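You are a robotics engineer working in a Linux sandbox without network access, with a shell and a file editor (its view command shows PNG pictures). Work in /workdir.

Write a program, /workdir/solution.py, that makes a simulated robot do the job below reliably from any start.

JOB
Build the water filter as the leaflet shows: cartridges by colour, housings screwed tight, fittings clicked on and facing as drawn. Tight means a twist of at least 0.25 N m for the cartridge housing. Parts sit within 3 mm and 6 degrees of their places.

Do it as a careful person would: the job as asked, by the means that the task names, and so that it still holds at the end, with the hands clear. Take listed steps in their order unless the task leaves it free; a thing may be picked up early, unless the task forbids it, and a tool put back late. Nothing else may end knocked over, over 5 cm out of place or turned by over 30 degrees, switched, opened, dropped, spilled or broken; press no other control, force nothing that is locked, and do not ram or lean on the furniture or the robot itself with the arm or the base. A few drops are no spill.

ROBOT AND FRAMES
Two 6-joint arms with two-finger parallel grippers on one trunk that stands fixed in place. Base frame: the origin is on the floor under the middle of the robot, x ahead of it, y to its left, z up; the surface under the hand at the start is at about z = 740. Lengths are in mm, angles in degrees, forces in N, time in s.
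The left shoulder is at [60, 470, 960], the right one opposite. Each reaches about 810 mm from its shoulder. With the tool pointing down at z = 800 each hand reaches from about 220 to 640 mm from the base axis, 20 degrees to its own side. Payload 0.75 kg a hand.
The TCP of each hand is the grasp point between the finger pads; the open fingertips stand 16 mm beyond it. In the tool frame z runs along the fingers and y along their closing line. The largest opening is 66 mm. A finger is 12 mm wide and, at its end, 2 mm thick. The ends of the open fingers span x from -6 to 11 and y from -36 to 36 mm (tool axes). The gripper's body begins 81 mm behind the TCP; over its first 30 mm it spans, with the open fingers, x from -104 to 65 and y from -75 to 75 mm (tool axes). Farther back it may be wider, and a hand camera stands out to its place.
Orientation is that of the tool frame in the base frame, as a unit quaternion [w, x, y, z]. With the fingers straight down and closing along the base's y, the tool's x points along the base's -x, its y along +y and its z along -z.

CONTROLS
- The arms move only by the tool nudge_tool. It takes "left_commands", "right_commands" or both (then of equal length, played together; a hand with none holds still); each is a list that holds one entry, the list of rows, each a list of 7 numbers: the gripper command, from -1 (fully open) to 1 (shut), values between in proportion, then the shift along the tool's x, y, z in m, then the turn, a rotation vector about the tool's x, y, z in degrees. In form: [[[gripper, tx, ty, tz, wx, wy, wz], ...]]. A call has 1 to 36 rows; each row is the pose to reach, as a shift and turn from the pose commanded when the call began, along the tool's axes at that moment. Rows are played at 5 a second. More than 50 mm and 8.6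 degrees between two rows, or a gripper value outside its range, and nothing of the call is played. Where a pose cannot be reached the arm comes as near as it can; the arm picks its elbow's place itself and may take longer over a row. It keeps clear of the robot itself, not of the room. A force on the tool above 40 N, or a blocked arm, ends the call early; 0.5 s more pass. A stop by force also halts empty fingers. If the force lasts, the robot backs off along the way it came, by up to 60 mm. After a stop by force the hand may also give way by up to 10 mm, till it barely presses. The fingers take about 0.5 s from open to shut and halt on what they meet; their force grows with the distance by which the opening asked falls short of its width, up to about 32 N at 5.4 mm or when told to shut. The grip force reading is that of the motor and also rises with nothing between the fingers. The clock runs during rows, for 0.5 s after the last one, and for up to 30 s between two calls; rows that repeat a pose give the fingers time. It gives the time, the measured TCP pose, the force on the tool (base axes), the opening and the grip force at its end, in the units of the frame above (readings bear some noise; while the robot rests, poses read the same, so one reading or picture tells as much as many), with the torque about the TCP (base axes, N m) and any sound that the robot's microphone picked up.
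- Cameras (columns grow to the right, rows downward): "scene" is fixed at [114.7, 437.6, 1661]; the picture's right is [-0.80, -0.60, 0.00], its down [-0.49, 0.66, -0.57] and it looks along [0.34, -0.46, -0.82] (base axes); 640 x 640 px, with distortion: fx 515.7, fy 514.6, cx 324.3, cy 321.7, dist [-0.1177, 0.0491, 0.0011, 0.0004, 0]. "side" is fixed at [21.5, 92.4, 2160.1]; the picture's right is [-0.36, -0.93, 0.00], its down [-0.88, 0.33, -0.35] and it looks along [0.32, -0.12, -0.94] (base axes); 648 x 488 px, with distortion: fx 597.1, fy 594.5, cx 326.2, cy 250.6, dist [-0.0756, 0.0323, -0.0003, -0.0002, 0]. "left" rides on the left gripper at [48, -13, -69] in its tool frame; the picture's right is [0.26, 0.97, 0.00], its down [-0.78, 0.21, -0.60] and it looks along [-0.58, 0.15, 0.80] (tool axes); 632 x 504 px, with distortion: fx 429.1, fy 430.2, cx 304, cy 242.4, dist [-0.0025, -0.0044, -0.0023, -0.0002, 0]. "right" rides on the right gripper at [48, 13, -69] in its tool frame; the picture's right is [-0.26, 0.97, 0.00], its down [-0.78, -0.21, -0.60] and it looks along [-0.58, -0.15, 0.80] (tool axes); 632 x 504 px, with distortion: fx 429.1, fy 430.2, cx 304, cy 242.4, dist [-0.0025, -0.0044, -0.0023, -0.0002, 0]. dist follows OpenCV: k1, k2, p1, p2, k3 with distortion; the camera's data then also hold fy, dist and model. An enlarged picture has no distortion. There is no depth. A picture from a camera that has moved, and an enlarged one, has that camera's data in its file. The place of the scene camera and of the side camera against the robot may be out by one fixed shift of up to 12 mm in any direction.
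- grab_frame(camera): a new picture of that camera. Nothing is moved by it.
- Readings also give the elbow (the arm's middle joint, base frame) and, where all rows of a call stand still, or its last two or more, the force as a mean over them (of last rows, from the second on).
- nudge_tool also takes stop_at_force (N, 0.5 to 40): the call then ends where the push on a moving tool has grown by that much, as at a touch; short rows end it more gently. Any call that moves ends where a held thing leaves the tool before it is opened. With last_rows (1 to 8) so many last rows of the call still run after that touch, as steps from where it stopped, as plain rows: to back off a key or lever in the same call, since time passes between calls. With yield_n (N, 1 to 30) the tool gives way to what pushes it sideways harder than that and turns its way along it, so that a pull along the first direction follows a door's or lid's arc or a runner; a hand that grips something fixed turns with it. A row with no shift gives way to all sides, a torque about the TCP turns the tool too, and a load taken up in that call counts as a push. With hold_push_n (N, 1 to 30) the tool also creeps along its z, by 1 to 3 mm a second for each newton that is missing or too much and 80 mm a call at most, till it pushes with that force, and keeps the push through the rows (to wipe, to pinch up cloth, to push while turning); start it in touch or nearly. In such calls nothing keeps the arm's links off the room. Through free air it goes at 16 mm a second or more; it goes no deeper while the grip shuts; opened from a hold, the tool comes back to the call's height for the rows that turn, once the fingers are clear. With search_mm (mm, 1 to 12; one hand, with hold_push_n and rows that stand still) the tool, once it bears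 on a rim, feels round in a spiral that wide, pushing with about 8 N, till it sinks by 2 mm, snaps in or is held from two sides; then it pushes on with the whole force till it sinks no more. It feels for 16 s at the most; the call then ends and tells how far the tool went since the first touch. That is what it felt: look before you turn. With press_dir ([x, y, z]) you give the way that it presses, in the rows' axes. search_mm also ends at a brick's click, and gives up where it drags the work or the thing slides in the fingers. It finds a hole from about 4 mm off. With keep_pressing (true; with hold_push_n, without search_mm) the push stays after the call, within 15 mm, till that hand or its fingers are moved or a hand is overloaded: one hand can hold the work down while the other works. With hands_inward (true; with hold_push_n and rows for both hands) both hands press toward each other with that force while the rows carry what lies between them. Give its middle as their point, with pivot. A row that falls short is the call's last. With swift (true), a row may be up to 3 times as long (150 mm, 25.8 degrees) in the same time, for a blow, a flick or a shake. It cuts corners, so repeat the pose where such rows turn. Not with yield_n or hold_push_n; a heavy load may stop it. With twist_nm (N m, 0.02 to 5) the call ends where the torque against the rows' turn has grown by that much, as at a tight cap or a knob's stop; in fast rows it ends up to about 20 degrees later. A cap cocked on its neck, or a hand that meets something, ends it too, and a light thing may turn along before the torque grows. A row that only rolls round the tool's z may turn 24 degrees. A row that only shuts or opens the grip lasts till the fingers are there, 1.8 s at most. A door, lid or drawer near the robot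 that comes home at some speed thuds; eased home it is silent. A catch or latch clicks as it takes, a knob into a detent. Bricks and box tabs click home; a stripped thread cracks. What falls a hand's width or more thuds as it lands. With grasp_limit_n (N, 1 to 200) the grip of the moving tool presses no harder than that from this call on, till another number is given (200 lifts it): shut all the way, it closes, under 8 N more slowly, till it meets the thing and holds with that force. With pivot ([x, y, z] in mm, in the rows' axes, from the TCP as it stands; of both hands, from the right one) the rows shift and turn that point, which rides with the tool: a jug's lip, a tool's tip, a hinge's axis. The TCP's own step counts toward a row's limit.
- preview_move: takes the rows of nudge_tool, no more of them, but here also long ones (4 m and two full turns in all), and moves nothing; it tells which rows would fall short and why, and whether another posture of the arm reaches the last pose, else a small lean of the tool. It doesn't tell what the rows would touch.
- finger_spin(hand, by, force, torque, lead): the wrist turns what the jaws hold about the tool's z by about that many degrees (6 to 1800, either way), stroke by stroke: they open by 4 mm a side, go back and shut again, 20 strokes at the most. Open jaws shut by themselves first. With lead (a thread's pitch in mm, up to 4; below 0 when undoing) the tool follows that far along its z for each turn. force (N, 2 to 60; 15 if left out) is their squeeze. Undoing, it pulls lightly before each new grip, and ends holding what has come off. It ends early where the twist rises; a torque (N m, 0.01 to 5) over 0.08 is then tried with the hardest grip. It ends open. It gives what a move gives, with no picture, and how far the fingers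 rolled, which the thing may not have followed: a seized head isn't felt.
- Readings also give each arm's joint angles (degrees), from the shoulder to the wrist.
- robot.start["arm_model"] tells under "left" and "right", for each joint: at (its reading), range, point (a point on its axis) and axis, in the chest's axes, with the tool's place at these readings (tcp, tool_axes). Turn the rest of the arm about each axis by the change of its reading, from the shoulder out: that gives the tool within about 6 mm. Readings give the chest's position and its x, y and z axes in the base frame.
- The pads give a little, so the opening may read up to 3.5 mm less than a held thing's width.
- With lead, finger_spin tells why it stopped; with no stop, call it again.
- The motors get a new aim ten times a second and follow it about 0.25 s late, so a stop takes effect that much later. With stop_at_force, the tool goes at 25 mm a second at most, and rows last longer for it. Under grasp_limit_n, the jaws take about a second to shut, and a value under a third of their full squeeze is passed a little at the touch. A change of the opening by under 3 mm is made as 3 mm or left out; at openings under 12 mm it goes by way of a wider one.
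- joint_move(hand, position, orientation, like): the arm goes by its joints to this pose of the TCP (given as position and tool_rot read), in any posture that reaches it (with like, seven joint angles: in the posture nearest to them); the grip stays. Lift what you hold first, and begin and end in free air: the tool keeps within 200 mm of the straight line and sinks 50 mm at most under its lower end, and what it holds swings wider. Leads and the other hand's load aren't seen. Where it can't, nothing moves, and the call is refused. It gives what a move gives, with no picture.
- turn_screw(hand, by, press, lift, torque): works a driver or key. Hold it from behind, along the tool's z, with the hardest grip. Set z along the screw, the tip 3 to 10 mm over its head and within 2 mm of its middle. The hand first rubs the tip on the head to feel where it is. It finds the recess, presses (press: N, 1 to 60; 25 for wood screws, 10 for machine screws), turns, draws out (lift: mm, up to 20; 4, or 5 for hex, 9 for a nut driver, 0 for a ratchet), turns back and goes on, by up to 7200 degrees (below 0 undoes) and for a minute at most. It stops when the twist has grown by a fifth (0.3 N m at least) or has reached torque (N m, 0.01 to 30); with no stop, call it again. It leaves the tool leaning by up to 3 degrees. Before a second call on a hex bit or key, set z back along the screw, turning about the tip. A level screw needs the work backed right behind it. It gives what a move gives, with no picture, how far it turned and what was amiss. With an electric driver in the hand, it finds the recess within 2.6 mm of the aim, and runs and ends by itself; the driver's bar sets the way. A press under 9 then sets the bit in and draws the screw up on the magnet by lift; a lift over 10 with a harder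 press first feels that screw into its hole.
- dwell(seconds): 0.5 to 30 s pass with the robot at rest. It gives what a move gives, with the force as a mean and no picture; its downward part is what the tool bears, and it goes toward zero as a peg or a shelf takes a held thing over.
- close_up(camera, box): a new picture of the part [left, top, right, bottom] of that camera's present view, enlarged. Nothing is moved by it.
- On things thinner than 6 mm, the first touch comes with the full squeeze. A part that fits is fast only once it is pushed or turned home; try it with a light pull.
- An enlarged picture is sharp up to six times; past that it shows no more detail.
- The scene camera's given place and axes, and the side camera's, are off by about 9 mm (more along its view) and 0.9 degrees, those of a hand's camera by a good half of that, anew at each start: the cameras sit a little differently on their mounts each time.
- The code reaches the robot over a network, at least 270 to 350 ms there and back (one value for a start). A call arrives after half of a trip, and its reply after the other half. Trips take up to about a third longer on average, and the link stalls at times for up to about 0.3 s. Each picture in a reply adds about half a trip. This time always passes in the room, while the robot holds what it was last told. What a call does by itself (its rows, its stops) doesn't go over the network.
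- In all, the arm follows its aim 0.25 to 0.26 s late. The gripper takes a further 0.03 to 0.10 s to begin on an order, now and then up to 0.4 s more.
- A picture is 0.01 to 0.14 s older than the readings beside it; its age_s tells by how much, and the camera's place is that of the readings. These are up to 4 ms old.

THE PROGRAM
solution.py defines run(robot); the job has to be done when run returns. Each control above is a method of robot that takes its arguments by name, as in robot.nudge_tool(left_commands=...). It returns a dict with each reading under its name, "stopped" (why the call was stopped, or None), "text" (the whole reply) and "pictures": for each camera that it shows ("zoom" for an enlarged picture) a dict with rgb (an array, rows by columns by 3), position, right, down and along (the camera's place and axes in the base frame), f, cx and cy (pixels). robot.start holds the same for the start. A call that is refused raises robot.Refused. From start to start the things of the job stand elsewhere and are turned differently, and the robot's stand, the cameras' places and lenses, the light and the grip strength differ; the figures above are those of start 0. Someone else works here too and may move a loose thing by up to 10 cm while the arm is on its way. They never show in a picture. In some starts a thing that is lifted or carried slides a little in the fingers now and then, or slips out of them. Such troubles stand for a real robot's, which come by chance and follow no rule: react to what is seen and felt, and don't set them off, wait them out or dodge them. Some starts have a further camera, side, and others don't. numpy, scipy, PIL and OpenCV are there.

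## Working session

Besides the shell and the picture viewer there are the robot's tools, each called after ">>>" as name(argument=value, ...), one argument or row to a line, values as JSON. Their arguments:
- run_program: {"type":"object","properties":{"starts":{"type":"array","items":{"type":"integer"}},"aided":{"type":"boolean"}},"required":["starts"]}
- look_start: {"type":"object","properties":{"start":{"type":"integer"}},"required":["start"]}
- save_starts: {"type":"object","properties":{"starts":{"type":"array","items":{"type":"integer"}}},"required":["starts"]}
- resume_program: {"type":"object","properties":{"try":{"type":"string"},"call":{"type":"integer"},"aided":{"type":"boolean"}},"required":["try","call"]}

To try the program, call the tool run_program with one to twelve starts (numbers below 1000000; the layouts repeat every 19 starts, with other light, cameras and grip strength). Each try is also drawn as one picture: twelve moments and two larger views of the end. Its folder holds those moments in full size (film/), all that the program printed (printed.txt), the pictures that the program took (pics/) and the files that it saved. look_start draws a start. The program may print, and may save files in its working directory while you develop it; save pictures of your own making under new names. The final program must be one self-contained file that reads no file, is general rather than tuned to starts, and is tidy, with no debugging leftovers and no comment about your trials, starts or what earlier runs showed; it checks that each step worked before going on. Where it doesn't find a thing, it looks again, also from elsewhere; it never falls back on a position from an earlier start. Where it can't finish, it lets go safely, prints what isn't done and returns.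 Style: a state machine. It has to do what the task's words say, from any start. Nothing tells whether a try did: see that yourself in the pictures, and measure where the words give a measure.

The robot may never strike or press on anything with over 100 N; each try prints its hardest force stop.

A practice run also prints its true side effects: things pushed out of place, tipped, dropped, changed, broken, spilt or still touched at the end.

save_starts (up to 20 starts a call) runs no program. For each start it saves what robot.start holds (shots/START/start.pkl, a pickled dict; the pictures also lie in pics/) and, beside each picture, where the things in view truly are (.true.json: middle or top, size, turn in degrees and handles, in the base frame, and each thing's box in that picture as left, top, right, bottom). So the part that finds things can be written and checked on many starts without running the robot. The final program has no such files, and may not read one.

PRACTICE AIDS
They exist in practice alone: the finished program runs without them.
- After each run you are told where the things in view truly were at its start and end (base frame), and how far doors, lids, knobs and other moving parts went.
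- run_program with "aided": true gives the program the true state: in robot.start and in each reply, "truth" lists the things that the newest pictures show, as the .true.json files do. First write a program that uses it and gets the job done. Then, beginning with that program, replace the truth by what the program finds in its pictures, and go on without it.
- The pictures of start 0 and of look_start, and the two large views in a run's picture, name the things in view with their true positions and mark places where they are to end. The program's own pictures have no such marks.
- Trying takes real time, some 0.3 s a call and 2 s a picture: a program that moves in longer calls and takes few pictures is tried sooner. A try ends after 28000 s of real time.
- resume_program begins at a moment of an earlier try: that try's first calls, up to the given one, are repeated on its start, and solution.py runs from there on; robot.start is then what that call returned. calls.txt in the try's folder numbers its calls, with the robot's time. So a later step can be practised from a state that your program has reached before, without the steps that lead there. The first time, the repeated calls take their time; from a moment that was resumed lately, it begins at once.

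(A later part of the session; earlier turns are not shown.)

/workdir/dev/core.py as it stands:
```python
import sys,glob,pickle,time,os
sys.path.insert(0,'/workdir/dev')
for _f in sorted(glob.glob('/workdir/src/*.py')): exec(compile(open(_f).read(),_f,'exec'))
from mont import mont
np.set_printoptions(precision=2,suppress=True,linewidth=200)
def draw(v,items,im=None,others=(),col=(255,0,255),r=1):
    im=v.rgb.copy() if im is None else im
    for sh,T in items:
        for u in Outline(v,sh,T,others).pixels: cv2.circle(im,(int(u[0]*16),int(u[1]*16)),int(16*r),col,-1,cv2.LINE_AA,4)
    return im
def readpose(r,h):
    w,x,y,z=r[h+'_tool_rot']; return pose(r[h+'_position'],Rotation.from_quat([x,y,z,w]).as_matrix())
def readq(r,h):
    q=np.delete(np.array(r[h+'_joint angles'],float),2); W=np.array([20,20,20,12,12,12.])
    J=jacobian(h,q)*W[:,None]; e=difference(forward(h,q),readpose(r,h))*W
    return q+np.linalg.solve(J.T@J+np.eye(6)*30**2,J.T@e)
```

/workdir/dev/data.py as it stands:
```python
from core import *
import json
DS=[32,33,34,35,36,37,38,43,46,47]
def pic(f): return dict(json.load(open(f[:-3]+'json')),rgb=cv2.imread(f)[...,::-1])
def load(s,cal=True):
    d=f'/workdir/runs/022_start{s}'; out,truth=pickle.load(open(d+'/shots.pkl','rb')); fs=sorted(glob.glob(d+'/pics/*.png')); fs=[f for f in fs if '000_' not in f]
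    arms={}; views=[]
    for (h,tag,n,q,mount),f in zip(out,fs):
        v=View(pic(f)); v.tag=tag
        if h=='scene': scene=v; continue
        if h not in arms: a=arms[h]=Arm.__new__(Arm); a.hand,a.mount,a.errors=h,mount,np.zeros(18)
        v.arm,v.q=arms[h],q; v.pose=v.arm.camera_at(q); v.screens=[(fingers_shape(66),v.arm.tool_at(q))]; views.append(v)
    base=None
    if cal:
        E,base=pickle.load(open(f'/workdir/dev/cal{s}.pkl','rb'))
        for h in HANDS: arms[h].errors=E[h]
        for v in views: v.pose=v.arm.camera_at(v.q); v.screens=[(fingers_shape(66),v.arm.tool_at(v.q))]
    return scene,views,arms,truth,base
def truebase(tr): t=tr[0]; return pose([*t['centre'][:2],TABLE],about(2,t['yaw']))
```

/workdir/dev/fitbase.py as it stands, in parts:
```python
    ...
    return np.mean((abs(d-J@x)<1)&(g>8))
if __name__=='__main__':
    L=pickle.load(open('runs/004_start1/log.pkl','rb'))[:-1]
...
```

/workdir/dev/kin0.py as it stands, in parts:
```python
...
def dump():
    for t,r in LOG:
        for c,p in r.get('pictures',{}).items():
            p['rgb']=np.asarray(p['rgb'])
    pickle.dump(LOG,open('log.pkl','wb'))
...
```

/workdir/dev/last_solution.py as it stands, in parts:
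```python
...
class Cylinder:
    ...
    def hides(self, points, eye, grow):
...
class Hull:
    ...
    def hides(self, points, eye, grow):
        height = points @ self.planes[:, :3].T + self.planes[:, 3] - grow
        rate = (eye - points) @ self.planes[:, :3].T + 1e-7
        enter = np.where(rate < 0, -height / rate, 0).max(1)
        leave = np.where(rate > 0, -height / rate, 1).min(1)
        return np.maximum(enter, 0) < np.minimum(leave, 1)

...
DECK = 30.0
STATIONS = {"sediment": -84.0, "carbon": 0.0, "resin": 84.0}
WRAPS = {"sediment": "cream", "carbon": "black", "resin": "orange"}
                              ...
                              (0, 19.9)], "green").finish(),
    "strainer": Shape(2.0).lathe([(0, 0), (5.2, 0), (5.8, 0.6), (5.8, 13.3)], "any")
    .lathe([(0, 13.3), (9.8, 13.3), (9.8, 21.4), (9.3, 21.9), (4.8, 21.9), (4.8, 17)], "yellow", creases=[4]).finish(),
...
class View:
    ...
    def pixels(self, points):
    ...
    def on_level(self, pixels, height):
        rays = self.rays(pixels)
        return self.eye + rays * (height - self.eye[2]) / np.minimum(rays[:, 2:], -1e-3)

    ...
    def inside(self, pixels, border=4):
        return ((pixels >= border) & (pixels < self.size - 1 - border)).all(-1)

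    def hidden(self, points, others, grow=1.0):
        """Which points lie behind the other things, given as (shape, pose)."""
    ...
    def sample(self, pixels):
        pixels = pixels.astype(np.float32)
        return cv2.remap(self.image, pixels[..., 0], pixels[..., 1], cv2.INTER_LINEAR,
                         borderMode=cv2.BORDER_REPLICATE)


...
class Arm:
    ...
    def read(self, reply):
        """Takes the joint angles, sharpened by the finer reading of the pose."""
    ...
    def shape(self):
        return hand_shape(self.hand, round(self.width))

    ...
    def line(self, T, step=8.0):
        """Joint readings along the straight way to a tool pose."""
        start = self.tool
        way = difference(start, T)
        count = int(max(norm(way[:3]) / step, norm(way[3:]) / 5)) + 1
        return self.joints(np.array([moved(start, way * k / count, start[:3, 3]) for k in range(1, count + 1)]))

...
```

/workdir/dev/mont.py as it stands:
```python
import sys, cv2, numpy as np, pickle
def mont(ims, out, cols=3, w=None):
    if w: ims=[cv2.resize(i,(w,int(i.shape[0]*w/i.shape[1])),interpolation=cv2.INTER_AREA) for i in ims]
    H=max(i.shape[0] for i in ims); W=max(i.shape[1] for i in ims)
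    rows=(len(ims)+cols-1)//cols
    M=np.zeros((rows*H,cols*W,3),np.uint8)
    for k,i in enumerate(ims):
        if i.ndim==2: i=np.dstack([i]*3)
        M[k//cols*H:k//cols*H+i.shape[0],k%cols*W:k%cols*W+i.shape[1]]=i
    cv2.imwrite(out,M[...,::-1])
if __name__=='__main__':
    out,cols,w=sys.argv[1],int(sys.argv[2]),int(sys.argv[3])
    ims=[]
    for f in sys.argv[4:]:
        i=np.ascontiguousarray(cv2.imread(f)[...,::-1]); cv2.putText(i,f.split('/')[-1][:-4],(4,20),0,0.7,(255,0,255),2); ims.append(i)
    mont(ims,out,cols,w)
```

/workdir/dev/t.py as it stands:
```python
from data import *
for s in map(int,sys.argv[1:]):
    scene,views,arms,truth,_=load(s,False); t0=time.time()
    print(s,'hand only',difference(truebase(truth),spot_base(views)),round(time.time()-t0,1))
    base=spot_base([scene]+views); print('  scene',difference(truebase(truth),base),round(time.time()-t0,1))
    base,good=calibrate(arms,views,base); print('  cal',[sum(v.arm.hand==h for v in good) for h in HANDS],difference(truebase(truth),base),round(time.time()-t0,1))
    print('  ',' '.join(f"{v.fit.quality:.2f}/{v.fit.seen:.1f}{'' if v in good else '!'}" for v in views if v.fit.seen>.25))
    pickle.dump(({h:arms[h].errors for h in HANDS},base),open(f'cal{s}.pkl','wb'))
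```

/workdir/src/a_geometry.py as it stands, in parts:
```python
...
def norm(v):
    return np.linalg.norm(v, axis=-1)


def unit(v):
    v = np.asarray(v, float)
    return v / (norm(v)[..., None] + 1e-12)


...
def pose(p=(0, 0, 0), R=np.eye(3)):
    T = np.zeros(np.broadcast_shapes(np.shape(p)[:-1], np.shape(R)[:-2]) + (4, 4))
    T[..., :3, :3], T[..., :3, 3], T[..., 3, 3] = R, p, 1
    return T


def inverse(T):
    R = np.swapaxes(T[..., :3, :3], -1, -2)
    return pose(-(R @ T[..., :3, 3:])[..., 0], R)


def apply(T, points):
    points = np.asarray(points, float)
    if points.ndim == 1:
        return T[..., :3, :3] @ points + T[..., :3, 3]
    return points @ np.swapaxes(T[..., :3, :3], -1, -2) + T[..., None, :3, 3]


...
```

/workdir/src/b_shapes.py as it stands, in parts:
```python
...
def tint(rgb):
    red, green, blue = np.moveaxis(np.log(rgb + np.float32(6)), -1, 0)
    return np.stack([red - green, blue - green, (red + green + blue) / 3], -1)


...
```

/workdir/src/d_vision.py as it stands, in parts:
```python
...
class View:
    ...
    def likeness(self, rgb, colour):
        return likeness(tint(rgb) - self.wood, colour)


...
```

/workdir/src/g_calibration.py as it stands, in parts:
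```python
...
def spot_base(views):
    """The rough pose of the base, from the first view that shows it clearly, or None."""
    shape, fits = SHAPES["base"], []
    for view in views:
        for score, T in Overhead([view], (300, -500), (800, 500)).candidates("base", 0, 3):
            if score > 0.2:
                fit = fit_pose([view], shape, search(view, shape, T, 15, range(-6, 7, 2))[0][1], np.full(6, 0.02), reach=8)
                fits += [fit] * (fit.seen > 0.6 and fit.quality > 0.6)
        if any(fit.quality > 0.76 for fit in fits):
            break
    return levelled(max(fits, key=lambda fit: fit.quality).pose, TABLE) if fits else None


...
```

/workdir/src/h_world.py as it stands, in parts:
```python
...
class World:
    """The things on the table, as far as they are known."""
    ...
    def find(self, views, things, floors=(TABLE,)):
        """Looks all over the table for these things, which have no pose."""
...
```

```bash
cd /workdir; python3 - <<'E'
def sub(f,a,b):
    s=open(f).read(); assert a in s,(f,a); open(f,'w').write(s.replace(a,b))
sub('src/g_calibration.py','''                fits += [fit] * (fit.seen > 0.6 and fit.quality > 0.6)
''','''                if fit.seen > 0.6 and fit.quality > 0.6:
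                    fits.append(fit)
''')
E
cat > dev/sub.py <<'E'
def sub(f,a,b,n=1):
    f=f if f.startswith('/') else '/workdir/'+f
    s=open(f).read(); assert a in s,(f,a); assert n!=1 or s.count(a)==1,(f,a,s.count(a)); open(f,'w').write(s.replace(a,b))
E
cat > dev/par.sh <<'E'
#!/bin/bash
# par.sh script.py a b c .. : splits the arguments over two processes
cd /workdir/dev; export OMP_NUM_THREADS=1 OPENBLAS_NUM_THREADS=1; s=$1; shift; n=$(( ($#+1)/2 ))
python3 $s ${@:1:$n} > /tmp/a 2>&1 & python3 $s ${@:$((n+1))} > /tmp/b 2>&1; wait; cat /tmp/a /tmp/b
E
chmod +x dev/par.sh; dev/par.sh t.py 32 33 34 35 36 37 38 43 46 47
```

```text
32 hand only [20.91 16.11  0.   -0.    0.    0.44] 1.7
  scene [ 6.86 -8.11  0.    0.    0.    0.87] 2.2
  cal [12, 10] [-8.54 -0.88  0.    0.    0.    0.45] 11.4
   0.86/0.5 0.83/0.8 0.92/0.8 0.96/0.9 0.90/0.8 0.91/0.9 0.94/0.6 0.98/0.7 0.79/0.9 0.99/0.7 0.93/0.9 0.83/0.7 0.96/0.4 0.92/0.4 0.92/0.4 0.85/0.9 0.77/0.7! 0.78/0.8 0.97/0.6 0.98/0.7 0.79/0.7 0.88/0.8 0.94/0.9
33 hand only [-13.98  -6.59   0.     0.    -0.     2.73] 1.3
  scene [-41.02  18.62   0.    -0.    -0.     0.31] 1.8
  cal [10, 10] [-2.53 -6.32  0.   -0.   -0.   -0.59] 10.5
   0.79/0.7 0.95/0.6 0.95/0.7 0.84/0.8 0.98/0.9 0.91/0.7! 0.78/0.6 0.95/0.6 0.98/0.7 0.84/0.6 0.96/0.9 0.81/0.4 0.83/0.5 0.91/0.4 0.83/0.9 0.97/0.8 0.74/0.8 0.93/1.0 0.81/0.6! 0.84/0.6 0.98/0.6 0.98/0.7
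34 hand only [-11.28 -15.07   0.     0.    -0.    -0.51] 2.5
  scene [-9.12  8.01  0.   -0.   -0.    0.19] 3.0
  cal [8, 12] [-0.32 -1.02  0.   -0.   -0.    0.35] 11.2
   0.96/0.9 0.99/1.0 0.98/0.8 0.99/0.8 0.99/0.7 0.98/0.8 0.98/0.6 0.99/0.9 0.96/0.3 0.83/0.5 0.95/1.0 0.98/1.0 0.92/1.0 0.89/0.8 0.85/0.7 0.79/0.6 0.94/0.7 0.97/0.9 0.85/0.7 0.94/0.9! 0.96/0.7
35 hand only [ 7.85  6.34  0.   -0.    0.    1.24] 2.0
  scene [41.45 -6.02  0.    0.    0.    1.14] 2.5
  cal [10, 11] [-0.89  1.94  0.    0.    0.    0.41] 10.8
   0.82/0.4 0.74/0.4 0.92/0.9 0.85/0.8 0.94/0.8 0.91/0.6 0.92/0.9 0.94/0.5 0.83/0.9 0.93/0.8 0.83/0.9 0.98/0.8 0.89/0.7 0.96/0.7 0.80/0.9 0.93/0.6 0.94/0.9 0.93/0.9 0.92/0.8 0.87/0.6 0.97/0.8
36 hand only [10.11 -8.7   0.    0.    0.    0.19] 2.2
  scene [-17.07   0.53   0.     0.    -0.    -0.31] 2.6
  cal [10, 11] [-2.65  4.56  0.    0.   -0.    0.44] 11.0
   0.96/0.4 0.83/0.5 0.85/0.5 0.88/0.9 0.99/0.8 0.99/0.6 0.79/0.7! 0.96/0.8 0.84/0.6 0.96/0.6 0.99/0.7 0.87/0.4 0.88/0.8 0.91/0.7 0.88/0.7 0.88/0.9! 0.77/0.6 0.92/0.6 0.90/0.8 0.95/1.0 0.81/0.6 0.96/0.9 0.99/0.8
37 hand only [  9.21 -25.18   0.     0.     0.     1.05] 2.8
  scene [10.17 -3.43  0.   -0.    0.    0.38] 3.3
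  cal [7, 8] [ 0.36  2.74  0.   -0.    0.    0.17] 12.3
   0.96/0.6 0.83/0.6 0.70/0.6 0.78/0.8 0.92/0.6 0.17/0.6! 0.94/0.6! 0.90/0.6 0.91/0.6 0.20/0.5! 0.89/0.5! 0.87/0.6 0.59/0.7! 0.97/0.6 0.65/0.7 0.18/0.9! 0.89/0.8 0.48/0.4! 0.90/0.7 0.93/0.5 0.95/0.8 0.90/0.8
38 hand only [ 5.99  6.1   0.    0.   -0.    3.85] 2.4
  scene [ 5.99  6.1   0.    0.   -0.    3.85] 5.3
  cal [8, 11] [-0.75  5.78  0.    0.   -0.    0.19] 13.8
   0.66/0.4 0.78/0.3 0.79/0.9 0.84/0.7 0.83/0.6! 0.96/0.8 0.94/0.8 0.97/0.6 0.87/0.7 0.85/0.8! 0.83/0.9 0.94/0.8 0.96/0.9 0.88/0.7 0.79/0.9 0.95/0.7 0.88/0.7 0.98/0.8 0.94/0.7 0.94/0.5 1.00/0.6
43 hand only [-1.82 11.29  0.   -0.   -0.    3.54] 2.4
  scene [-1.82 11.29  0.   -0.   -0.    3.54] 5.2
  cal [8, 13] [-1.72 -6.21  0.   -0.   -0.   -0.17] 13.4
   0.99/0.3 0.92/0.9 0.89/0.9 0.91/0.9 0.97/0.6 0.99/1.0 0.98/0.7 0.70/0.7! 0.94/0.6 0.89/0.6 0.95/0.6 0.96/1.0 0.96/0.8 0.96/0.9 0.92/0.8 0.95/1.0 0.91/0.9 0.90/0.7 0.94/0.6 0.91/0.8 0.95/0.8 0.96/0.7
46 hand only [ 8.38 10.63  0.   -0.    0.   -0.45] 1.6
  scene [19.29 15.14  0.   -0.    0.    0.15] 2.1
  cal [12, 11] [-1.1  -2.19  0.   -0.    0.   -0.24] 10.5
   0.85/0.3 0.78/0.7 0.94/0.6 0.93/0.7 0.83/0.8 0.90/0.8 0.89/0.7 0.96/0.8 0.98/0.9 0.70/0.5 0.85/0.7 0.96/0.9 0.79/0.6 0.91/0.5 0.97/0.5 0.85/0.9 0.98/0.9 0.91/0.7 0.99/0.8 0.96/0.9 0.81/0.7 0.83/0.8 0.97/0.8
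47 hand only [ 1.74 -7.2   0.   -0.    0.   -3.67] 2.3
  scene [16.23  6.9   0.   -0.    0.    1.41] 2.8
  cal [11, 12] [-1.84 -2.62  0.   -0.    0.    0.11] 11.0
   0.99/0.5 0.96/0.4 0.96/0.4 0.91/0.9 0.99/0.8 0.99/0.5 0.97/0.6 0.95/0.6 0.90/0.6 0.96/0.7 0.98/0.8 0.92/0.3 0.97/0.8 0.91/0.7 0.97/0.7 0.95/0.9 0.98/0.9 0.89/0.8 0.77/0.8 0.97/0.8 0.97/0.5 0.92/0.8 0.79/0.6
```

```bash
cd /workdir; cat > dev/t2.py <<'E'
from data import *
NAME={'seal':'housing seal','plug':'plug','strainer':'strainer','collar':'collar','housing':'cartridge housing','sediment':'sediment','carbon':'carbon','resin':'resin'}
def ortho(views,w,sc=1.0):
    lo,hi=np.array([200,-750]),np.array([900,650]); H,W=((hi-lo)*sc).astype(int)
    P=np.dstack([hi[0]-np.indices((H,W))[0]/sc,hi[1]-np.indices((H,W))[1]/sc,np.full((H,W),TABLE+10.)])
    out=np.zeros((H,W,3),np.uint8); best=np.zeros((H,W))
    for v in views:
        px=v.pixels(P); r=P-v.eye; q=(-r[...,2]/norm(r))*v.inside(px)*(r@v.pose[:3,2]>0)*(px[...,1]<330)
        m=q>best; out[m]=v.sample(px)[m].astype(np.uint8); best[m]=q[m]
    for t in w.things:
        if t.pose is not None:
            p=apply(t.pose,t.shape.cloud)
            for a in p: cv2.circle(out,(int((hi[1]-a[1])*sc),int((hi[0]-a[0])*sc)),1,(255,0,255),-1)
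            cv2.putText(out,t.kind,(int((hi[1]-p[:,1].mean())*sc),int((hi[0]-p[:,0].max())*sc)-3),0,.4,(0,255,255))
    return out
if __name__=='__main__':
  for s in map(int,sys.argv[1:]):
    scene,views,arms,truth,base=load(s); t0=time.time(); w=World(); w.base.pose=base; M=base@inverse(truebase(truth)); print('==',s)
    for kind in w.find(views,w.things[1:]):
        tp=[apply(M,t['centre']) for t in truth if kind in NAME and NAME[kind] in t['name']]
        txt=[]
        for f in w.fits[:COUNTS.get(kind,1)+3]:
            c=apply(f.pose,SHAPES[kind].centre); e=min([norm((c-p)[:2]) for p in tp] or [-1])
            txt.append(f"{'*' if any(t.pose is f.pose for t in w.things) else ''}{f.score:.2f}/{f.quality:.2f}/{f.seen:.1f}"+(f" e{e:.0f}" if tp else f" @{c[0]:.0f},{c[1]:.0f}"))
        print(f'{kind:9}',' | '.join(txt))
    print('t',round(time.time()-t0,1)); cv2.imwrite(f'../v/o{s}.png',ortho(views,w)[...,::-1]); pickle.dump([(t.kind,t.pose) for t in w.things],open(f'world{s}.pkl','wb'))
E
dev/par.sh t2.py 32 33 34 35
```

```text
== 32
leaflet   0.51/0.27/0.5 @620,169 | 0.49/0.19/0.6 @653,265 | 0.56/0.15/0.2 @462,29 | 0.46/0.13/1.0 @449,157
rack      *0.77/0.95/3.3 @476,416 | 0.56/0.35/3.3 @522,419 | 0.32/0.37/3.1 @504,374 | 0.38/0.34/3.2 @443,388
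seal      *0.82/0.97/3.9 e3 | *0.86/0.94/4.0 e3 | *0.60/0.97/4.0 e4
housing   *0.60/0.84/4.0 e3 | *0.69/0.73/4.0 e3 | *0.50/0.77/4.0 e3 | 0.44/0.65/4.0 e3 | 0.60/0.60/3.9 e5 | 0.46/0.47/4.0 e25
sediment  0.45/0.36/3.9 e595 | 0.43/0.36/3.9 e595 | 0.41/0.24/1.0 e552 | 0.41/0.20/2.5 e431
carbon    *0.36/0.65/4.0 e2 | 0.32/0.33/1.0 e639 | 0.34/0.23/2.5 e766 | 0.35/0.20/2.4 e786
resin     *0.30/0.77/2.0 e2 | 0.15/0.57/4.0 e204 | 0.26/0.24/3.7 e7 | 0.13/0.26/3.9 e493
stand     *0.45/0.77/3.5 @419,-328 | 0.42/0.35/4.0 @737,141 | 0.42/0.34/4.0 @733,8 | 0.42/0.29/4.0 @731,-46
faucet    0.63/0.30/1.0 @231,757 | 0.61/0.29/4.0 @307,-19 | 0.64/0.25/3.7 @254,16 | 0.58/0.24/4.0 @311,-18
gauge     *0.64/0.80/4.0 @309,49 | 0.62/0.78/4.0 @309,49 | 0.41/0.30/2.0 @363,736 | 0.42/0.27/2.0 @369,727
elbow     *0.82/0.86/4.0 @354,-40 | 0.67/0.62/4.0 @349,-54 | 0.67/0.60/3.9 @348,-54 | 0.61/0.52/4.0 @356,-41
cap       0.53/0.17/1.9 @639,-173 | 0.36/0.20/0.4 @599,-354 | 0.41/0.18/1.8 @636,-191 | 0.32/0.20/2.4 @634,-196
collar    *0.50/0.79/4.0 e3 | *0.67/0.72/3.9 e3 | 0.45/0.41/4.0 e347 | 0.48/0.39/4.0 e640 | 0.48/0.29/2.0 e885
plug      *0.74/0.96/4.0 e3 | *0.79/0.88/4.0 e2 | 0.77/0.75/4.0 e5 | 0.76/0.70/4.0 e1 | 0.74/0.62/4.0 e5 | 0.71/0.59/4.0 e3
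strainer  *0.80/0.87/4.0 e1 | 0.68/0.61/4.0 e5 | 0.70/0.59/4.0 e6 | 0.71/0.54/4.0 e8
t 16.0
== 33
leaflet   0.61/0.25/2.3 @738,60 | 0.59/0.20/1.4 @546,97 | 0.60/0.18/0.6 @740,142 | 0.64/0.13/0.5 @635,148
rack      *0.91/0.89/2.9 @552,365 | 0.38/0.59/2.3 @560,315 | 0.64/0.34/3.6 @595,372 | 0.37/0.33/3.1 @524,333
seal      *0.88/0.93/4.0 e1 | *0.89/0.92/4.0 e1 | *0.87/0.91/4.0 e1
housing   *0.71/0.80/3.7 e1 | *0.60/0.82/3.8 e2 | *0.60/0.75/3.9 e2 | 0.65/0.72/3.8 e1 | 0.63/0.61/3.8 e4 | 0.53/0.62/3.9 e0
sediment  0.57/0.29/2.0 e557 | 0.50/0.29/1.7 e566 | 0.50/0.28/1.8 e566 | 0.46/0.29/2.0 e526
carbon    *0.41/0.75/3.9 e1 | 0.40/0.32/2.4 e689 | 0.33/0.31/2.4 e696 | 0.30/0.25/1.0 e754
resin     *0.32/0.69/3.8 e1 | 0.17/0.54/4.0 e77 | 0.21/0.17/3.9 e20 | 0.24/0.16/3.4 e26
stand     *0.74/0.88/3.7 @465,-285 | 0.46/0.42/4.0 @726,186 | 0.43/0.35/4.0 @719,71 | 0.42/0.31/4.0 @724,-59
faucet    *0.61/0.61/3.8 @510,-388 | 0.67/0.47/0.9 @220,758 | 0.63/0.35/2.3 @216,538 | 0.69/0.33/2.2 @213,667
gauge     *0.62/0.73/4.0 @324,-289 | 0.59/0.73/4.0 @324,-289 | 0.41/0.32/2.4 @368,737 | 0.38/0.32/3.8 @307,-273
elbow     *0.83/0.85/4.0 @327,-95 | 0.70/0.65/4.0 @318,-83 | 0.67/0.51/4.0 @317,-83 | 0.64/0.42/4.0 @326,-98
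cap       *0.77/0.74/4.0 @265,160 | 0.78/0.62/4.0 @265,159 | 0.82/0.47/4.0 @264,160 | 0.77/0.43/4.0 @264,160
collar    *0.81/0.84/4.0 e2 | *0.68/0.71/3.8 e0 | 0.52/0.41/4.0 e430 | 0.48/0.25/3.9 e1093 | 0.46/0.00/0.9 e536
plug      *0.79/0.92/4.0 e1 | *0.80/0.90/4.0 e2 | 0.82/0.87/4.0 e5 | *0.83/0.87/4.0 e1 | 0.82/0.83/4.0 e4 | 0.79/0.75/4.0 e4
strainer  *0.56/0.47/3.9 e0 | 0.45/0.41/4.0 e4 | 0.45/0.36/3.8 e9 | 0.50/0.31/4.0 e7
t 15.0
== 34
leaflet   0.61/0.25/0.5 @656,-211 | 0.59/0.19/0.5 @646,-134 | 0.63/0.15/0.3 @453,-156 | 0.60/0.13/0.3 @517,-123
rack      *0.91/0.97/3.7 @549,196 | 0.39/0.69/3.7 @563,148 | 0.64/0.44/3.6 @591,208 | 0.40/0.43/3.7 @582,180
seal      *0.92/0.96/4.0 e2 | *0.85/0.96/4.0 e2 | *0.88/0.89/4.0 e4
housing   *0.66/0.85/3.9 e1 | *0.67/0.81/3.5 e2 | *0.60/0.80/4.0 e2 | 0.61/0.67/3.8 e2 | 0.44/0.66/3.9 e2 | 0.58/0.58/4.0 e6
sediment  0.45/0.29/3.0 e522 | 0.44/0.27/2.9 e101 | 0.43/0.26/2.0 e647 | 0.43/0.26/3.0 e557
carbon    *0.43/0.80/4.0 e2 | 0.34/0.36/0.9 e834 | 0.32/0.31/4.0 e227 | 0.36/0.28/4.0 e202
resin     *0.46/0.75/4.0 e3 | 0.28/0.26/4.0 e25 | 0.27/0.23/4.0 e14 | 0.31/0.19/4.0 e28
stand     *0.63/0.87/3.8 @506,-481 | 0.64/0.43/3.3 @232,61 | 0.61/0.42/2.6 @232,16 | 0.61/0.36/2.0 @232,768
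faucet    0.68/0.37/1.0 @213,508 | 0.63/0.33/3.2 @259,43 | 0.59/0.33/3.5 @214,250 | 0.67/0.29/1.0 @216,762
gauge     *0.64/0.74/4.0 @372,-160 | 0.59/0.73/4.0 @372,-160 | 0.40/0.36/3.8 @426,572 | 0.38/0.36/1.5 @821,540
elbow     *0.80/0.80/4.0 @381,-237 | 0.66/0.48/3.9 @369,-247 | 0.61/0.49/4.0 @383,-238 | 0.65/0.42/4.0 @374,-230
cap       *0.53/0.94/4.0 @690,-356 | 0.65/0.76/4.0 @690,-356 | 0.61/0.74/4.0 @689,-356 | 0.70/0.60/4.0 @691,-356
collar    *0.55/0.82/4.0 e2 | *0.69/0.78/4.0 e1 | 0.47/0.42/1.6 e1016 | 0.47/0.40/1.0 e818 | 0.48/0.38/4.0 e650
plug      *0.75/0.93/4.0 e3 | *0.85/0.90/3.9 e3 | *0.78/0.88/4.0 e3 | 0.78/0.85/4.0 e7 | 0.80/0.83/4.0 e6 | 0.77/0.70/4.0 e4
strainer  *0.64/0.88/4.0 e2 | 0.54/0.54/4.0 e9 | 0.53/0.48/4.0 e5 | 0.50/0.42/4.0 e6
t 16.6
== 35
leaflet   0.62/0.33/0.3 @584,-15 | 0.65/0.30/1.1 @593,-58 | 0.71/0.26/0.8 @449,-84 | 0.62/0.25/1.4 @601,-118
rack      *0.87/0.97/3.6 @508,215 | 0.62/0.46/3.6 @557,214 | 0.37/0.42/3.5 @533,191 | 0.40/0.39/3.1 @508,156
seal      *0.88/0.96/3.9 e0 | *0.89/0.93/4.0 e0 | *0.88/0.93/3.0 e1
housing   *0.73/0.85/3.8 e0 | *0.73/0.84/3.7 e1 | *0.77/0.77/4.0 e1 | 0.75/0.66/4.0 e4 | 0.70/0.65/3.8 e6 | 0.58/0.60/4.0 e0
sediment  0.45/0.29/2.0 e504 | 0.45/0.28/2.0 e496 | 0.43/0.26/2.6 e754 | 0.42/0.25/2.0 e458
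carbon    *0.44/0.80/4.0 e0 | 0.36/0.33/3.6 e24 | 0.29/0.29/4.0 e24 | 0.29/0.25/4.0 e139
resin     *0.41/0.75/4.0 e0 | 0.26/0.22/4.0 e21 | 0.22/0.21/4.0 e22 | 0.27/0.19/4.0 e24
stand     *0.67/0.82/4.0 @456,-428 | 0.43/0.46/4.0 @705,26 | 0.49/0.43/4.0 @698,82 | 0.42/0.42/4.0 @697,54
faucet    *0.65/0.69/4.0 @488,-548 | 0.59/0.50/1.5 @212,672 | 0.63/0.42/4.0 @650,-130 | 0.65/0.41/1.5 @214,-644
gauge     *0.82/0.85/3.9 @318,89 | 0.75/0.87/4.0 @318,89 | 0.46/0.49/4.0 @333,100 | 0.43/0.45/4.0 @331,100
elbow     *0.73/0.87/4.0 @617,-83 | 0.65/0.61/4.0 @621,-98 | 0.58/0.57/4.0 @623,-98 | 0.60/0.54/4.0 @622,-81
cap       *0.76/0.82/3.9 @382,-407 | 0.73/0.58/3.9 @380,-406 | 0.78/0.54/3.7 @378,-404 | 0.76/0.43/3.8 @378,-406
collar    *0.79/0.80/4.0 e1 | *0.70/0.74/4.0 e1 | 0.50/0.50/4.0 e346 | 0.51/0.41/3.0 e805 | 0.51/0.30/4.0 e138
plug      *0.79/0.94/4.0 e1 | *0.87/0.88/3.8 e1 | *0.87/0.85/3.7 e0 | 0.83/0.82/3.8 e3 | 0.83/0.77/4.0 e4 | 0.84/0.73/3.8 e2
strainer  *0.56/0.74/4.0 e1 | 0.53/0.48/4.0 e9 | 0.53/0.48/4.0 e10 | 0.45/0.47/4.0 e4
t 16.8
```

View /workdir/v/o32.png

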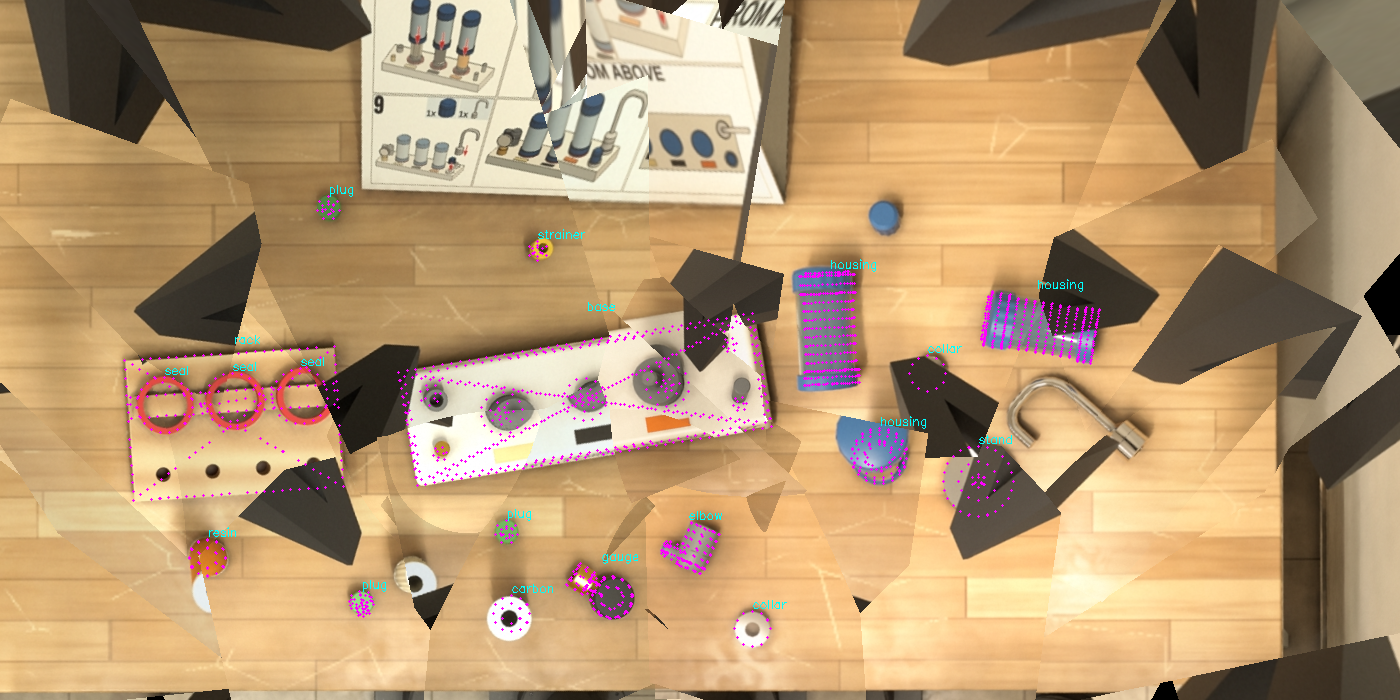

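```bash
cd /workdir; python3 dev/mont.py v/m.png 4 400 $(ls runs/022_start32/pics/*_left.png | grep -v 000_ | head -8) $(ls runs/022_start32/pics/*_right.png | grep -v 000_| head -8)
```

```text
(no output)
```

View /workdir/v/m.png

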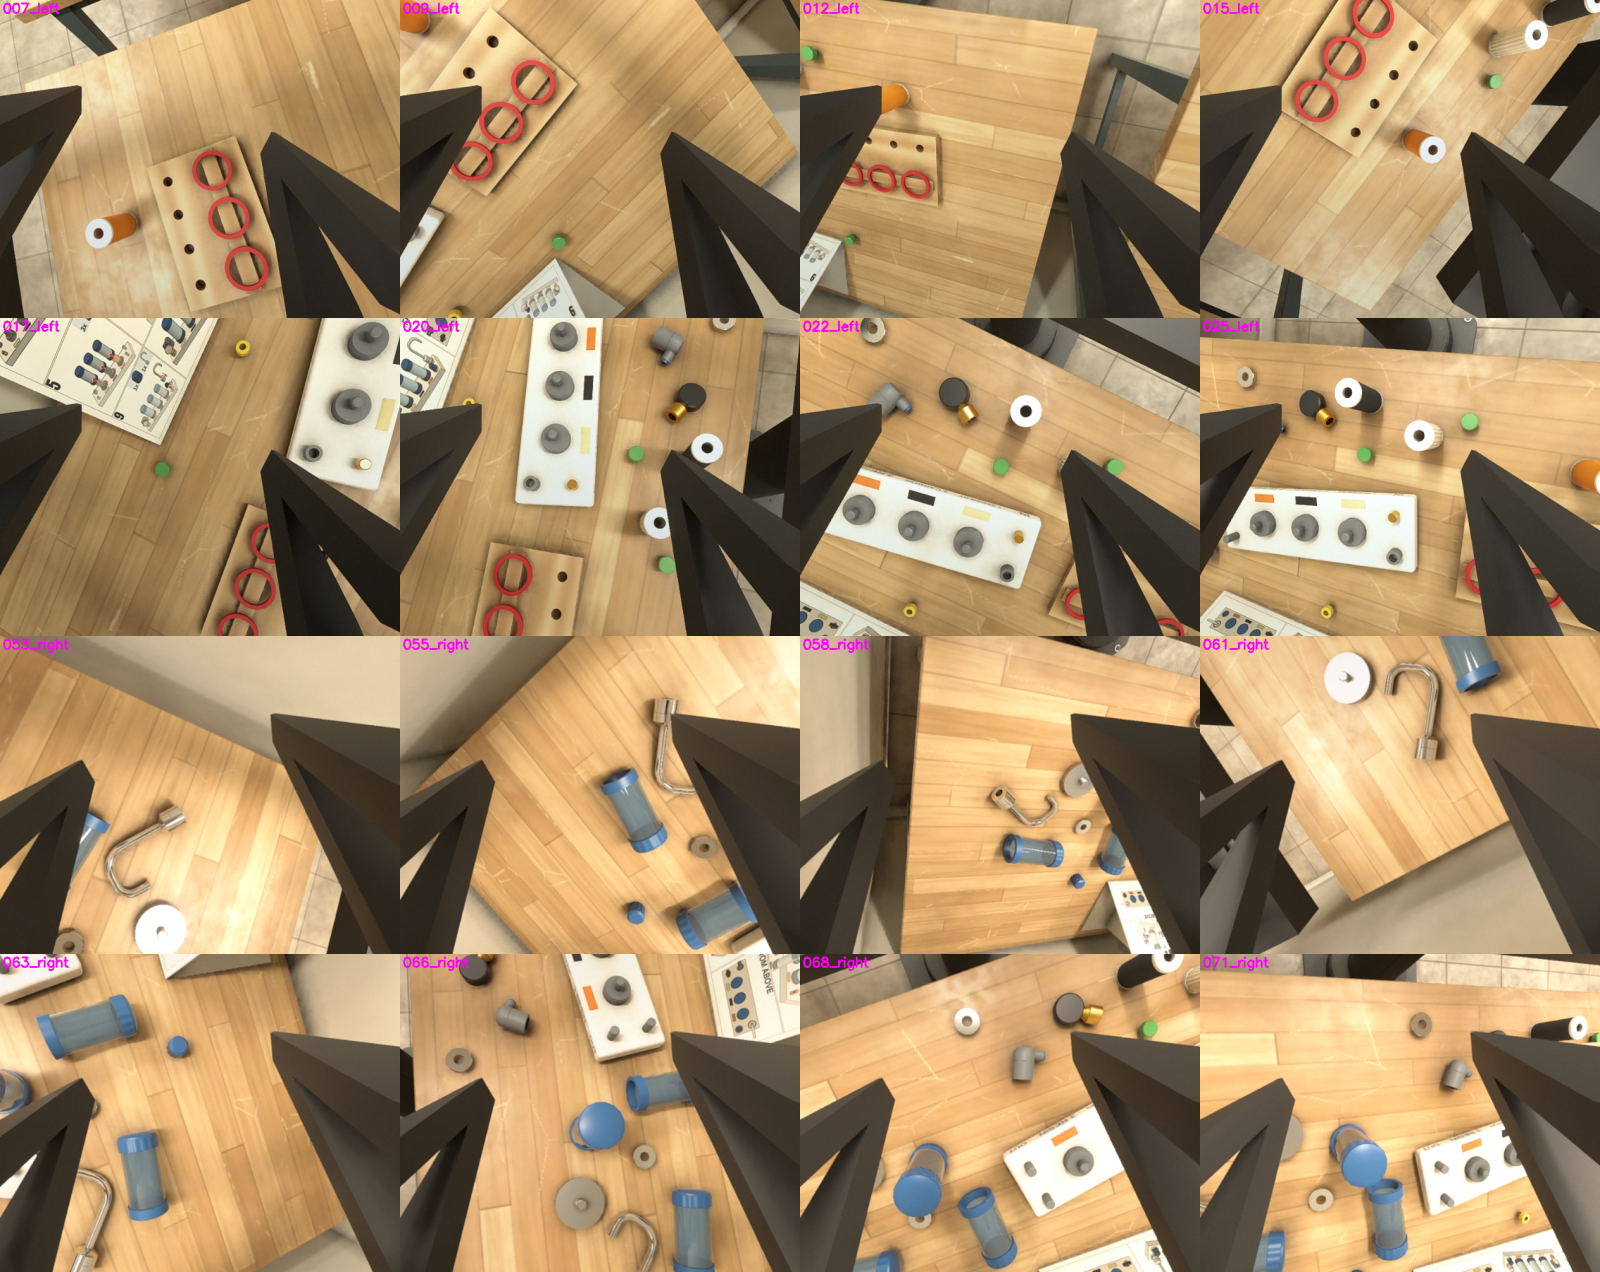

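```bash
cd /workdir; dev/par.sh t2.py 36 37 38 43 46 47 | grep -E "==|faucet|cap|strainer|stand|collar|gauge|elbow" | cut -c1-130; cat > dev/col.py <<'E'
from data import *
import collections
S=collections.defaultdict(list)
for s in DS:
    scene,views,arms,truth,base=load(s); W=pickle.load(open(f'world{s}.pkl','rb')); M=base@inverse(truebase(truth))
    W=[(k,T) for k,T in W if T is not None and k not in('leaflet','sediment')]
    c=apply(M,[t for t in truth if 'sediment' in t['name']][0]['centre']); W.append(('sediment',pose([c[0],c[1],TABLE])))
    rng=np.random.default_rng(0)
    for v in views:
        for k,T in W:
            sh=SHAPES[k]; oth=[(SHAPES[a],P) for a,P in W if P is not T]
            if not v.inside(v.pixels(apply(T,sh.centre)),-50): continue
            m=sh.marks[rng.permutation(len(sh.marks))[:60]]; p=apply(T,m[:,:3]); px=v.pixels(p)
            ok=v.inside(px)&~v.hidden(p,oth,4)&~sh.hides(m[:,:3]+unit(apply(inverse(T),v.eye)-m[:,:3])*8,apply(inverse(T),v.eye),0)
            if ok.any():
                t=tint(v.sample(px[ok][None])[0])-v.wood
                for c,x in zip(m[ok,3],t): S[k[:5]+':'+COLOURS[int(c)]].append(x)
        px=rng.uniform([10,10],[620,250],(60,2)); t=tint(v.sample(px[None])[0])-v.wood; P=v.on_level(px,TABLE)
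        ok=(P[:,0]>270)&(P[:,0]<640)&(abs(P[:,1]+80)<520)&~v.hidden(P,[(SHAPES[a],T) for a,T in W],8); S['wood:any']+=list(t[ok])
tiles=[]
for k in sorted(S,key=lambda k:k.split(':')[1]):
    a=np.array(S[k]); c=COLOURS.index(k.split(':')[1]); print(k,len(a),'med',np.median(a,0),'lev',np.percentile(a[:,2],[5,95]),'like',likeness(a,c).mean().round(2),'wood',likeness(np.array(S['wood:any']),c).mean().round(3))
    if k.split(':')[1] in('red','any','dark') and k!='wood:any': continue
    sc=150; g=np.dstack(np.meshgrid(np.arange(300)/sc-1.2,1-np.arange(360)/sc)); L=likeness(np.dstack([g,np.full(g.shape[:2],np.median(a[:,2]))]),c)
    im=np.dstack([L*90]*3).astype(np.uint8); cv2.line(im,(180,0),(180,360),(60,60,0)); cv2.line(im,(0,150),(300,150),(60,60,0))
    for x in a[rng.permutation(len(a))[:1500]]: cv2.circle(im,(int((x[0]+1.2)*sc),int((1-x[1])*sc)),0,(0,int(np.clip(200+x[2]*150,0,255)),255),-1)
    cv2.putText(im,k,(4,350),0,.6,(255,255,255)); tiles.append(im)
while len(tiles)%6: tiles.append(tiles[0]*0)
cv2.imwrite('../v/m.png',np.vstack([np.hstack(tiles[i:i+6]) for i in range(0,len(tiles),6)]))
E
cd dev; python3 col.py
```

```text
== 36
stand     *0.71/0.85/4.0 @528,-395 | 0.55/0.38/3.0 @231,512 | 0.55/0.37/3.9 @229,-2 | 0.57/0.36/4.0 @229,320
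faucet    *0.60/0.58/3.8 @550,-411 | 0.64/0.40/1.6 @213,505 | 0.59/0.42/4.0 @539,-438 | 0.58/0.38/1.9 @217,784
gauge     *0.60/0.67/4.0 @355,53 | 0.63/0.61/4.0 @355,53 | 0.37/0.40/3.9 @402,49 | 0.38/0.35/1.7 @769,706
elbow     *0.76/0.74/4.0 @382,-80 | 0.64/0.64/4.0 @396,-75 | 0.59/0.50/4.0 @395,-70 | 0.55/0.46/3.8 @383,-72
cap       *0.79/0.79/4.0 @412,-232 | 0.77/0.60/4.0 @412,-232 | 0.78/0.53/4.0 @411,-233 | 0.34/0.61/4.0 @412,-232
collar    *0.70/0.76/4.0 e1 | 0.49/0.40/4.0 e322 | 0.48/0.35/3.7 e294 | 0.47/0.33/3.5 e759 | 0.48/0.32/3.5 e262
strainer  *0.70/0.87/4.0 e0 | 0.28/0.88/4.0 e0 | 0.59/0.57/4.0 e11 | 0.50/0.49/4.0 e6
== 37
stand     *0.60/0.81/3.8 @428,-349 | 0.46/0.36/4.0 @705,130 | 0.45/0.33/4.0 @232,722 | 0.45/0.25/4.0 @624,107
faucet    0.61/0.36/4.0 @658,118 | 0.62/0.26/4.0 @208,678 | 0.68/0.22/2.0 @359,-279 | 0.66/0.22/2.5 @337,-249
gauge     *0.78/0.78/3.4 @324,-277 | 0.75/0.77/3.4 @324,-277 | 0.45/0.40/3.5 @336,-262 | 0.45/0.39/3.6 @336,-286
elbow     *0.70/0.67/4.0 @611,101 | 0.58/0.56/4.0 @621,86 | 0.63/0.45/4.0 @621,88 | 0.56/0.39/4.0 @609,98
cap       *0.59/0.47/4.0 @624,-25 | 0.47/0.50/4.0 @631,-23 | 0.57/0.46/3.8 @627,-22 | 0.44/0.22/0.5 @651,-209
collar    *0.69/0.79/4.0 e1 | 0.49/0.35/4.0 e958 | 0.51/0.16/1.7 e576 | 0.51/0.14/1.0 e1033 | 0.57/0.00/1.0 e338
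strainer  *0.57/0.63/4.0 e5 | 0.54/0.48/4.0 e12 | 0.42/0.44/4.0 e9 | 0.49/0.38/3.8 e5
== 38
stand     *0.59/0.85/3.9 @435,-428 | 0.46/0.45/4.0 @698,178 | 0.45/0.37/4.0 @699,-193 | 0.41/0.31/4.0 @693,95
faucet    0.59/0.37/1.7 @215,669 | 0.69/0.26/3.2 @388,62 | 0.64/0.24/4.0 @232,-229 | 0.61/0.21/3.8 @381,95
gauge     *0.60/0.76/4.0 @359,94 | 0.60/0.75/4.0 @359,94 | 0.37/0.38/4.0 @366,117 | 0.36/0.38/4.0 @347,109
elbow     *0.74/0.73/4.0 @275,-192 | 0.63/0.55/4.0 @279,-207 | 0.60/0.52/4.0 @283,-206 | 0.60/0.37/4.0 @269,-194
cap       *0.73/0.88/4.0 @623,-187 | 0.73/0.67/4.0 @623,-188 | 0.82/0.59/4.0 @622,-187 | 0.78/0.58/4.0 @624,-188
collar    *0.80/0.78/4.0 e0 | *0.73/0.77/4.0 e3 | 0.49/0.40/4.0 e150 | 0.50/0.35/3.9 e175 | 0.46/0.34/4.0 e236
strainer  *0.68/0.60/4.0 e4 | 0.58/0.44/4.0 e7 | 0.51/0.44/4.0 e2 | 0.42/0.45/4.0 e2
== 43
stand     *0.83/0.78/4.0 @500,-485 | 0.58/0.41/3.6 @234,69 | 0.63/0.32/3.6 @232,28 | 0.59/0.33/3.6 @232,1
faucet    0.58/0.31/3.6 @272,37 | 0.58/0.31/3.9 @461,-216 | 0.65/0.28/3.3 @487,-235 | 0.58/0.29/4.0 @467,-168
gauge     *0.63/0.70/4.0 @320,-304 | 0.57/0.71/4.0 @320,-304 | 0.47/0.34/4.0 @262,116 | 0.46/0.33/3.4 @246,167
elbow     *0.78/0.89/4.0 @454,-184 | 0.64/0.60/4.0 @448,-199 | 0.63/0.59/4.0 @457,-195 | 0.68/0.57/4.0 @442,-190
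cap       0.40/0.21/2.6 @727,-410 | 0.48/0.12/0.9 @583,-475 | 0.51/0.10/1.0 @591,-492 | 0.35/0.13/1.0 @767,-406
collar    *0.82/0.81/4.0 e3 | *0.82/0.75/4.0 e1 | 0.51/0.31/2.9 e691 | 0.60/0.24/4.0 e261 | 0.68/0.20/4.0 e256
strainer  *0.65/0.90/4.0 e2 | 0.50/0.57/4.0 e5 | 0.51/0.54/4.0 e8 | 0.54/0.50/4.0 e5
== 46
stand     *0.63/0.81/3.2 @383,-313 | 0.51/0.41/4.0 @708,148 | 0.44/0.37/4.0 @737,-214 | 0.46/0.26/2.1 @244,773
faucet    0.64/0.40/4.0 @662,-50 | 0.59/0.41/1.0 @212,-724 | 0.61/0.35/1.6 @220,749 | 0.60/0.31/3.4 @263,374
gauge     *0.64/0.69/4.0 @297,345 | 0.66/0.68/4.0 @297,345 | 0.38/0.48/0.6 @619,780 | 0.37/0.40/0.5 @613,782
elbow     *0.75/0.87/4.0 @603,-66 | 0.68/0.69/4.0 @603,-81 | 0.62/0.48/4.0 @606,-65 | 0.60/0.48/4.0 @605,-81
cap       *0.78/0.78/2.7 @440,-413 | 0.80/0.59/2.8 @440,-413 | 0.79/0.55/2.7 @439,-412 | 0.83/0.47/2.0 @438,-412
collar    *0.73/0.70/4.0 e0 | 0.52/0.36/4.0 e421 | 0.51/0.33/3.9 e571 | 0.47/0.32/1.8 e649 | 0.47/0.19/0.9 e727
strainer  *0.65/0.73/3.9 e0 | 0.59/0.48/4.0 e6 | 0.55/0.45/4.0 e5 | 0.53/0.38/4.0 e6
== 47
stand     *0.68/0.66/4.0 @535,-396 | 0.56/0.44/3.7 @232,545 | 0.60/0.38/4.0 @232,317 | 0.57/0.36/3.8 @232,47
faucet    0.60/0.41/4.0 @695,-93 | 0.60/0.28/3.1 @213,655 | 0.61/0.27/3.1 @213,-398 | 0.60/0.27/3.8 @887,-197
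gauge     *0.74/0.81/4.0 @401,-64 | 0.74/0.81/4.0 @401,-63 | 0.41/0.47/3.9 @422,-71 | 0.44/0.41/4.0 @410,-83
elbow     *0.71/0.87/3.9 @641,-126 | 0.61/0.68/4.0 @641,-110 | 0.60/0.60/4.0 @637,-125 | 0.63/0.57/4.0 @638,-109
cap       *0.71/0.91/4.0 @362,-261 | 0.35/0.90/3.8 @361,-261 | 0.75/0.70/4.0 @362,-261 | 0.65/0.59/4.0 @361,-260
collar    *0.81/0.83/4.0 e1 | *0.73/0.81/3.6 e2 | 0.47/0.46/4.0 e647 | 0.47/0.36/3.9 e589 | 0.52/0.31/4.0 e375
strainer  *0.56/0.72/4.0 e3 | 0.46/0.58/4.0 e4 | 0.44/0.54/4.0 e4 | 0.45/0.48/4.0 e7
wood:any 3736 med [0.   0.01 0.02] lev [-0.25  0.21] like 1.0 wood 1.0
strai:any 604 med [-0.03  0.03 -0.37] lev [-0.97  0.23] like 1.0 wood 1.0
carbo:black 1284 med [-0.12  0.21 -1.23] lev [-1.56  0.6 ] like 0.7 wood 0.006
base:black 607 med [-0.16  0.26 -0.87] lev [-1.06 -0.24] like 0.89 wood 0.006
gauge:black 1718 med [-0.17  0.28 -0.82] lev [-1.61 -0.21] like 0.66 wood 0.006
elbow:blue 368 med [-0.37  0.53 -0.34] lev [-1.41  0.08] like 0.74 wood 0.001
housi:blue 2334 med [-0.53  0.64 -0.36] lev [-0.82 -0.03] like 0.95 wood 0.001
cap:blue 2184 med [-0.5   0.62 -0.28] lev [-0.94  0.09] like 0.94 wood 0.001
base:brass 203 med [ 0.05 -0.51 -0.24] lev [-0.48  0.36] like 0.92 wood 0.034
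gauge:brass 739 med [ 0.11 -0.59 -0.57] lev [-1.49  0.32] like 0.74 wood 0.034
colla:chrome 7263 med [-0.12  0.18 -0.16] lev [-0.57  0.29] like 0.82 wood 0.072
stand:chrome 1983 med [-0.16  0.24 -0.04] lev [-0.45  0.56] like 0.88 wood 0.072
fauce:chrome 590 med [-0.13  0.21 -0.1 ] lev [-0.57  0.16] like 0.84 wood 0.072
sedim:cream 901 med [-0.08  0.07 -0.07] lev [-0.44  0.56] like 0.52 wood 0.117
base:cream 480 med [-0.13  0.02  0.35] lev [0.19 0.47] like 0.88 wood 0.117
rack:dark 240 med [ 0.06 -0.07 -1.07] lev [-1.79 -0.67] like 0.97 wood 0.013
housi:glass 1630 med [-0.31  0.39 -0.34] lev [-0.57 -0.15] like 0.99 wood 0.053
plug:green 7186 med [-0.61 -0.24 -0.26] lev [-1.1   0.02] like 0.91 wood 0.01
base:grey 3700 med [-0.21  0.32 -0.19] lev [-0.73  0.05] like 0.99 wood 0.011
elbow:grey 3040 med [-0.2   0.31 -0.19] lev [-0.91  0.09] like 0.91 wood 0.011
resin:orange 542 med [ 0.31 -0.68 -0.52] lev [-0.89  0.56] like 0.7 wood 0.004
base:orange 438 med [ 0.29 -0.4  -0.06] lev [-0.23  0.11] like 0.86 wood 0.004
seal:red 10724 med [ 0.92  0.29 -0.48] lev [-0.89 -0.31] like 0.97 wood 0.015
rack:red 8 med [ 0.93  0.31 -0.42] lev [-0.47 -0.37] like 1.0 wood 0.015
resin:white 437 med [-0.19  0.28  0.47] lev [-0.78  0.65] like 0.8 wood 0.011
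carbo:white 938 med [-0.2   0.3   0.52] lev [-1.33  0.67] like 0.78 wood 0.011
sedim:white 618 med [-0.19  0.29  0.46] lev [-0.52  0.65] like 0.75 wood 0.011
base:white 839 med [-0.2   0.29  0.51] lev [0.29 0.65] like 0.97 wood 0.011
strai:yellow 2450 med [-0.06 -0.52  0.06] lev [-1.    0.29] like 0.7 wood 0.003
```

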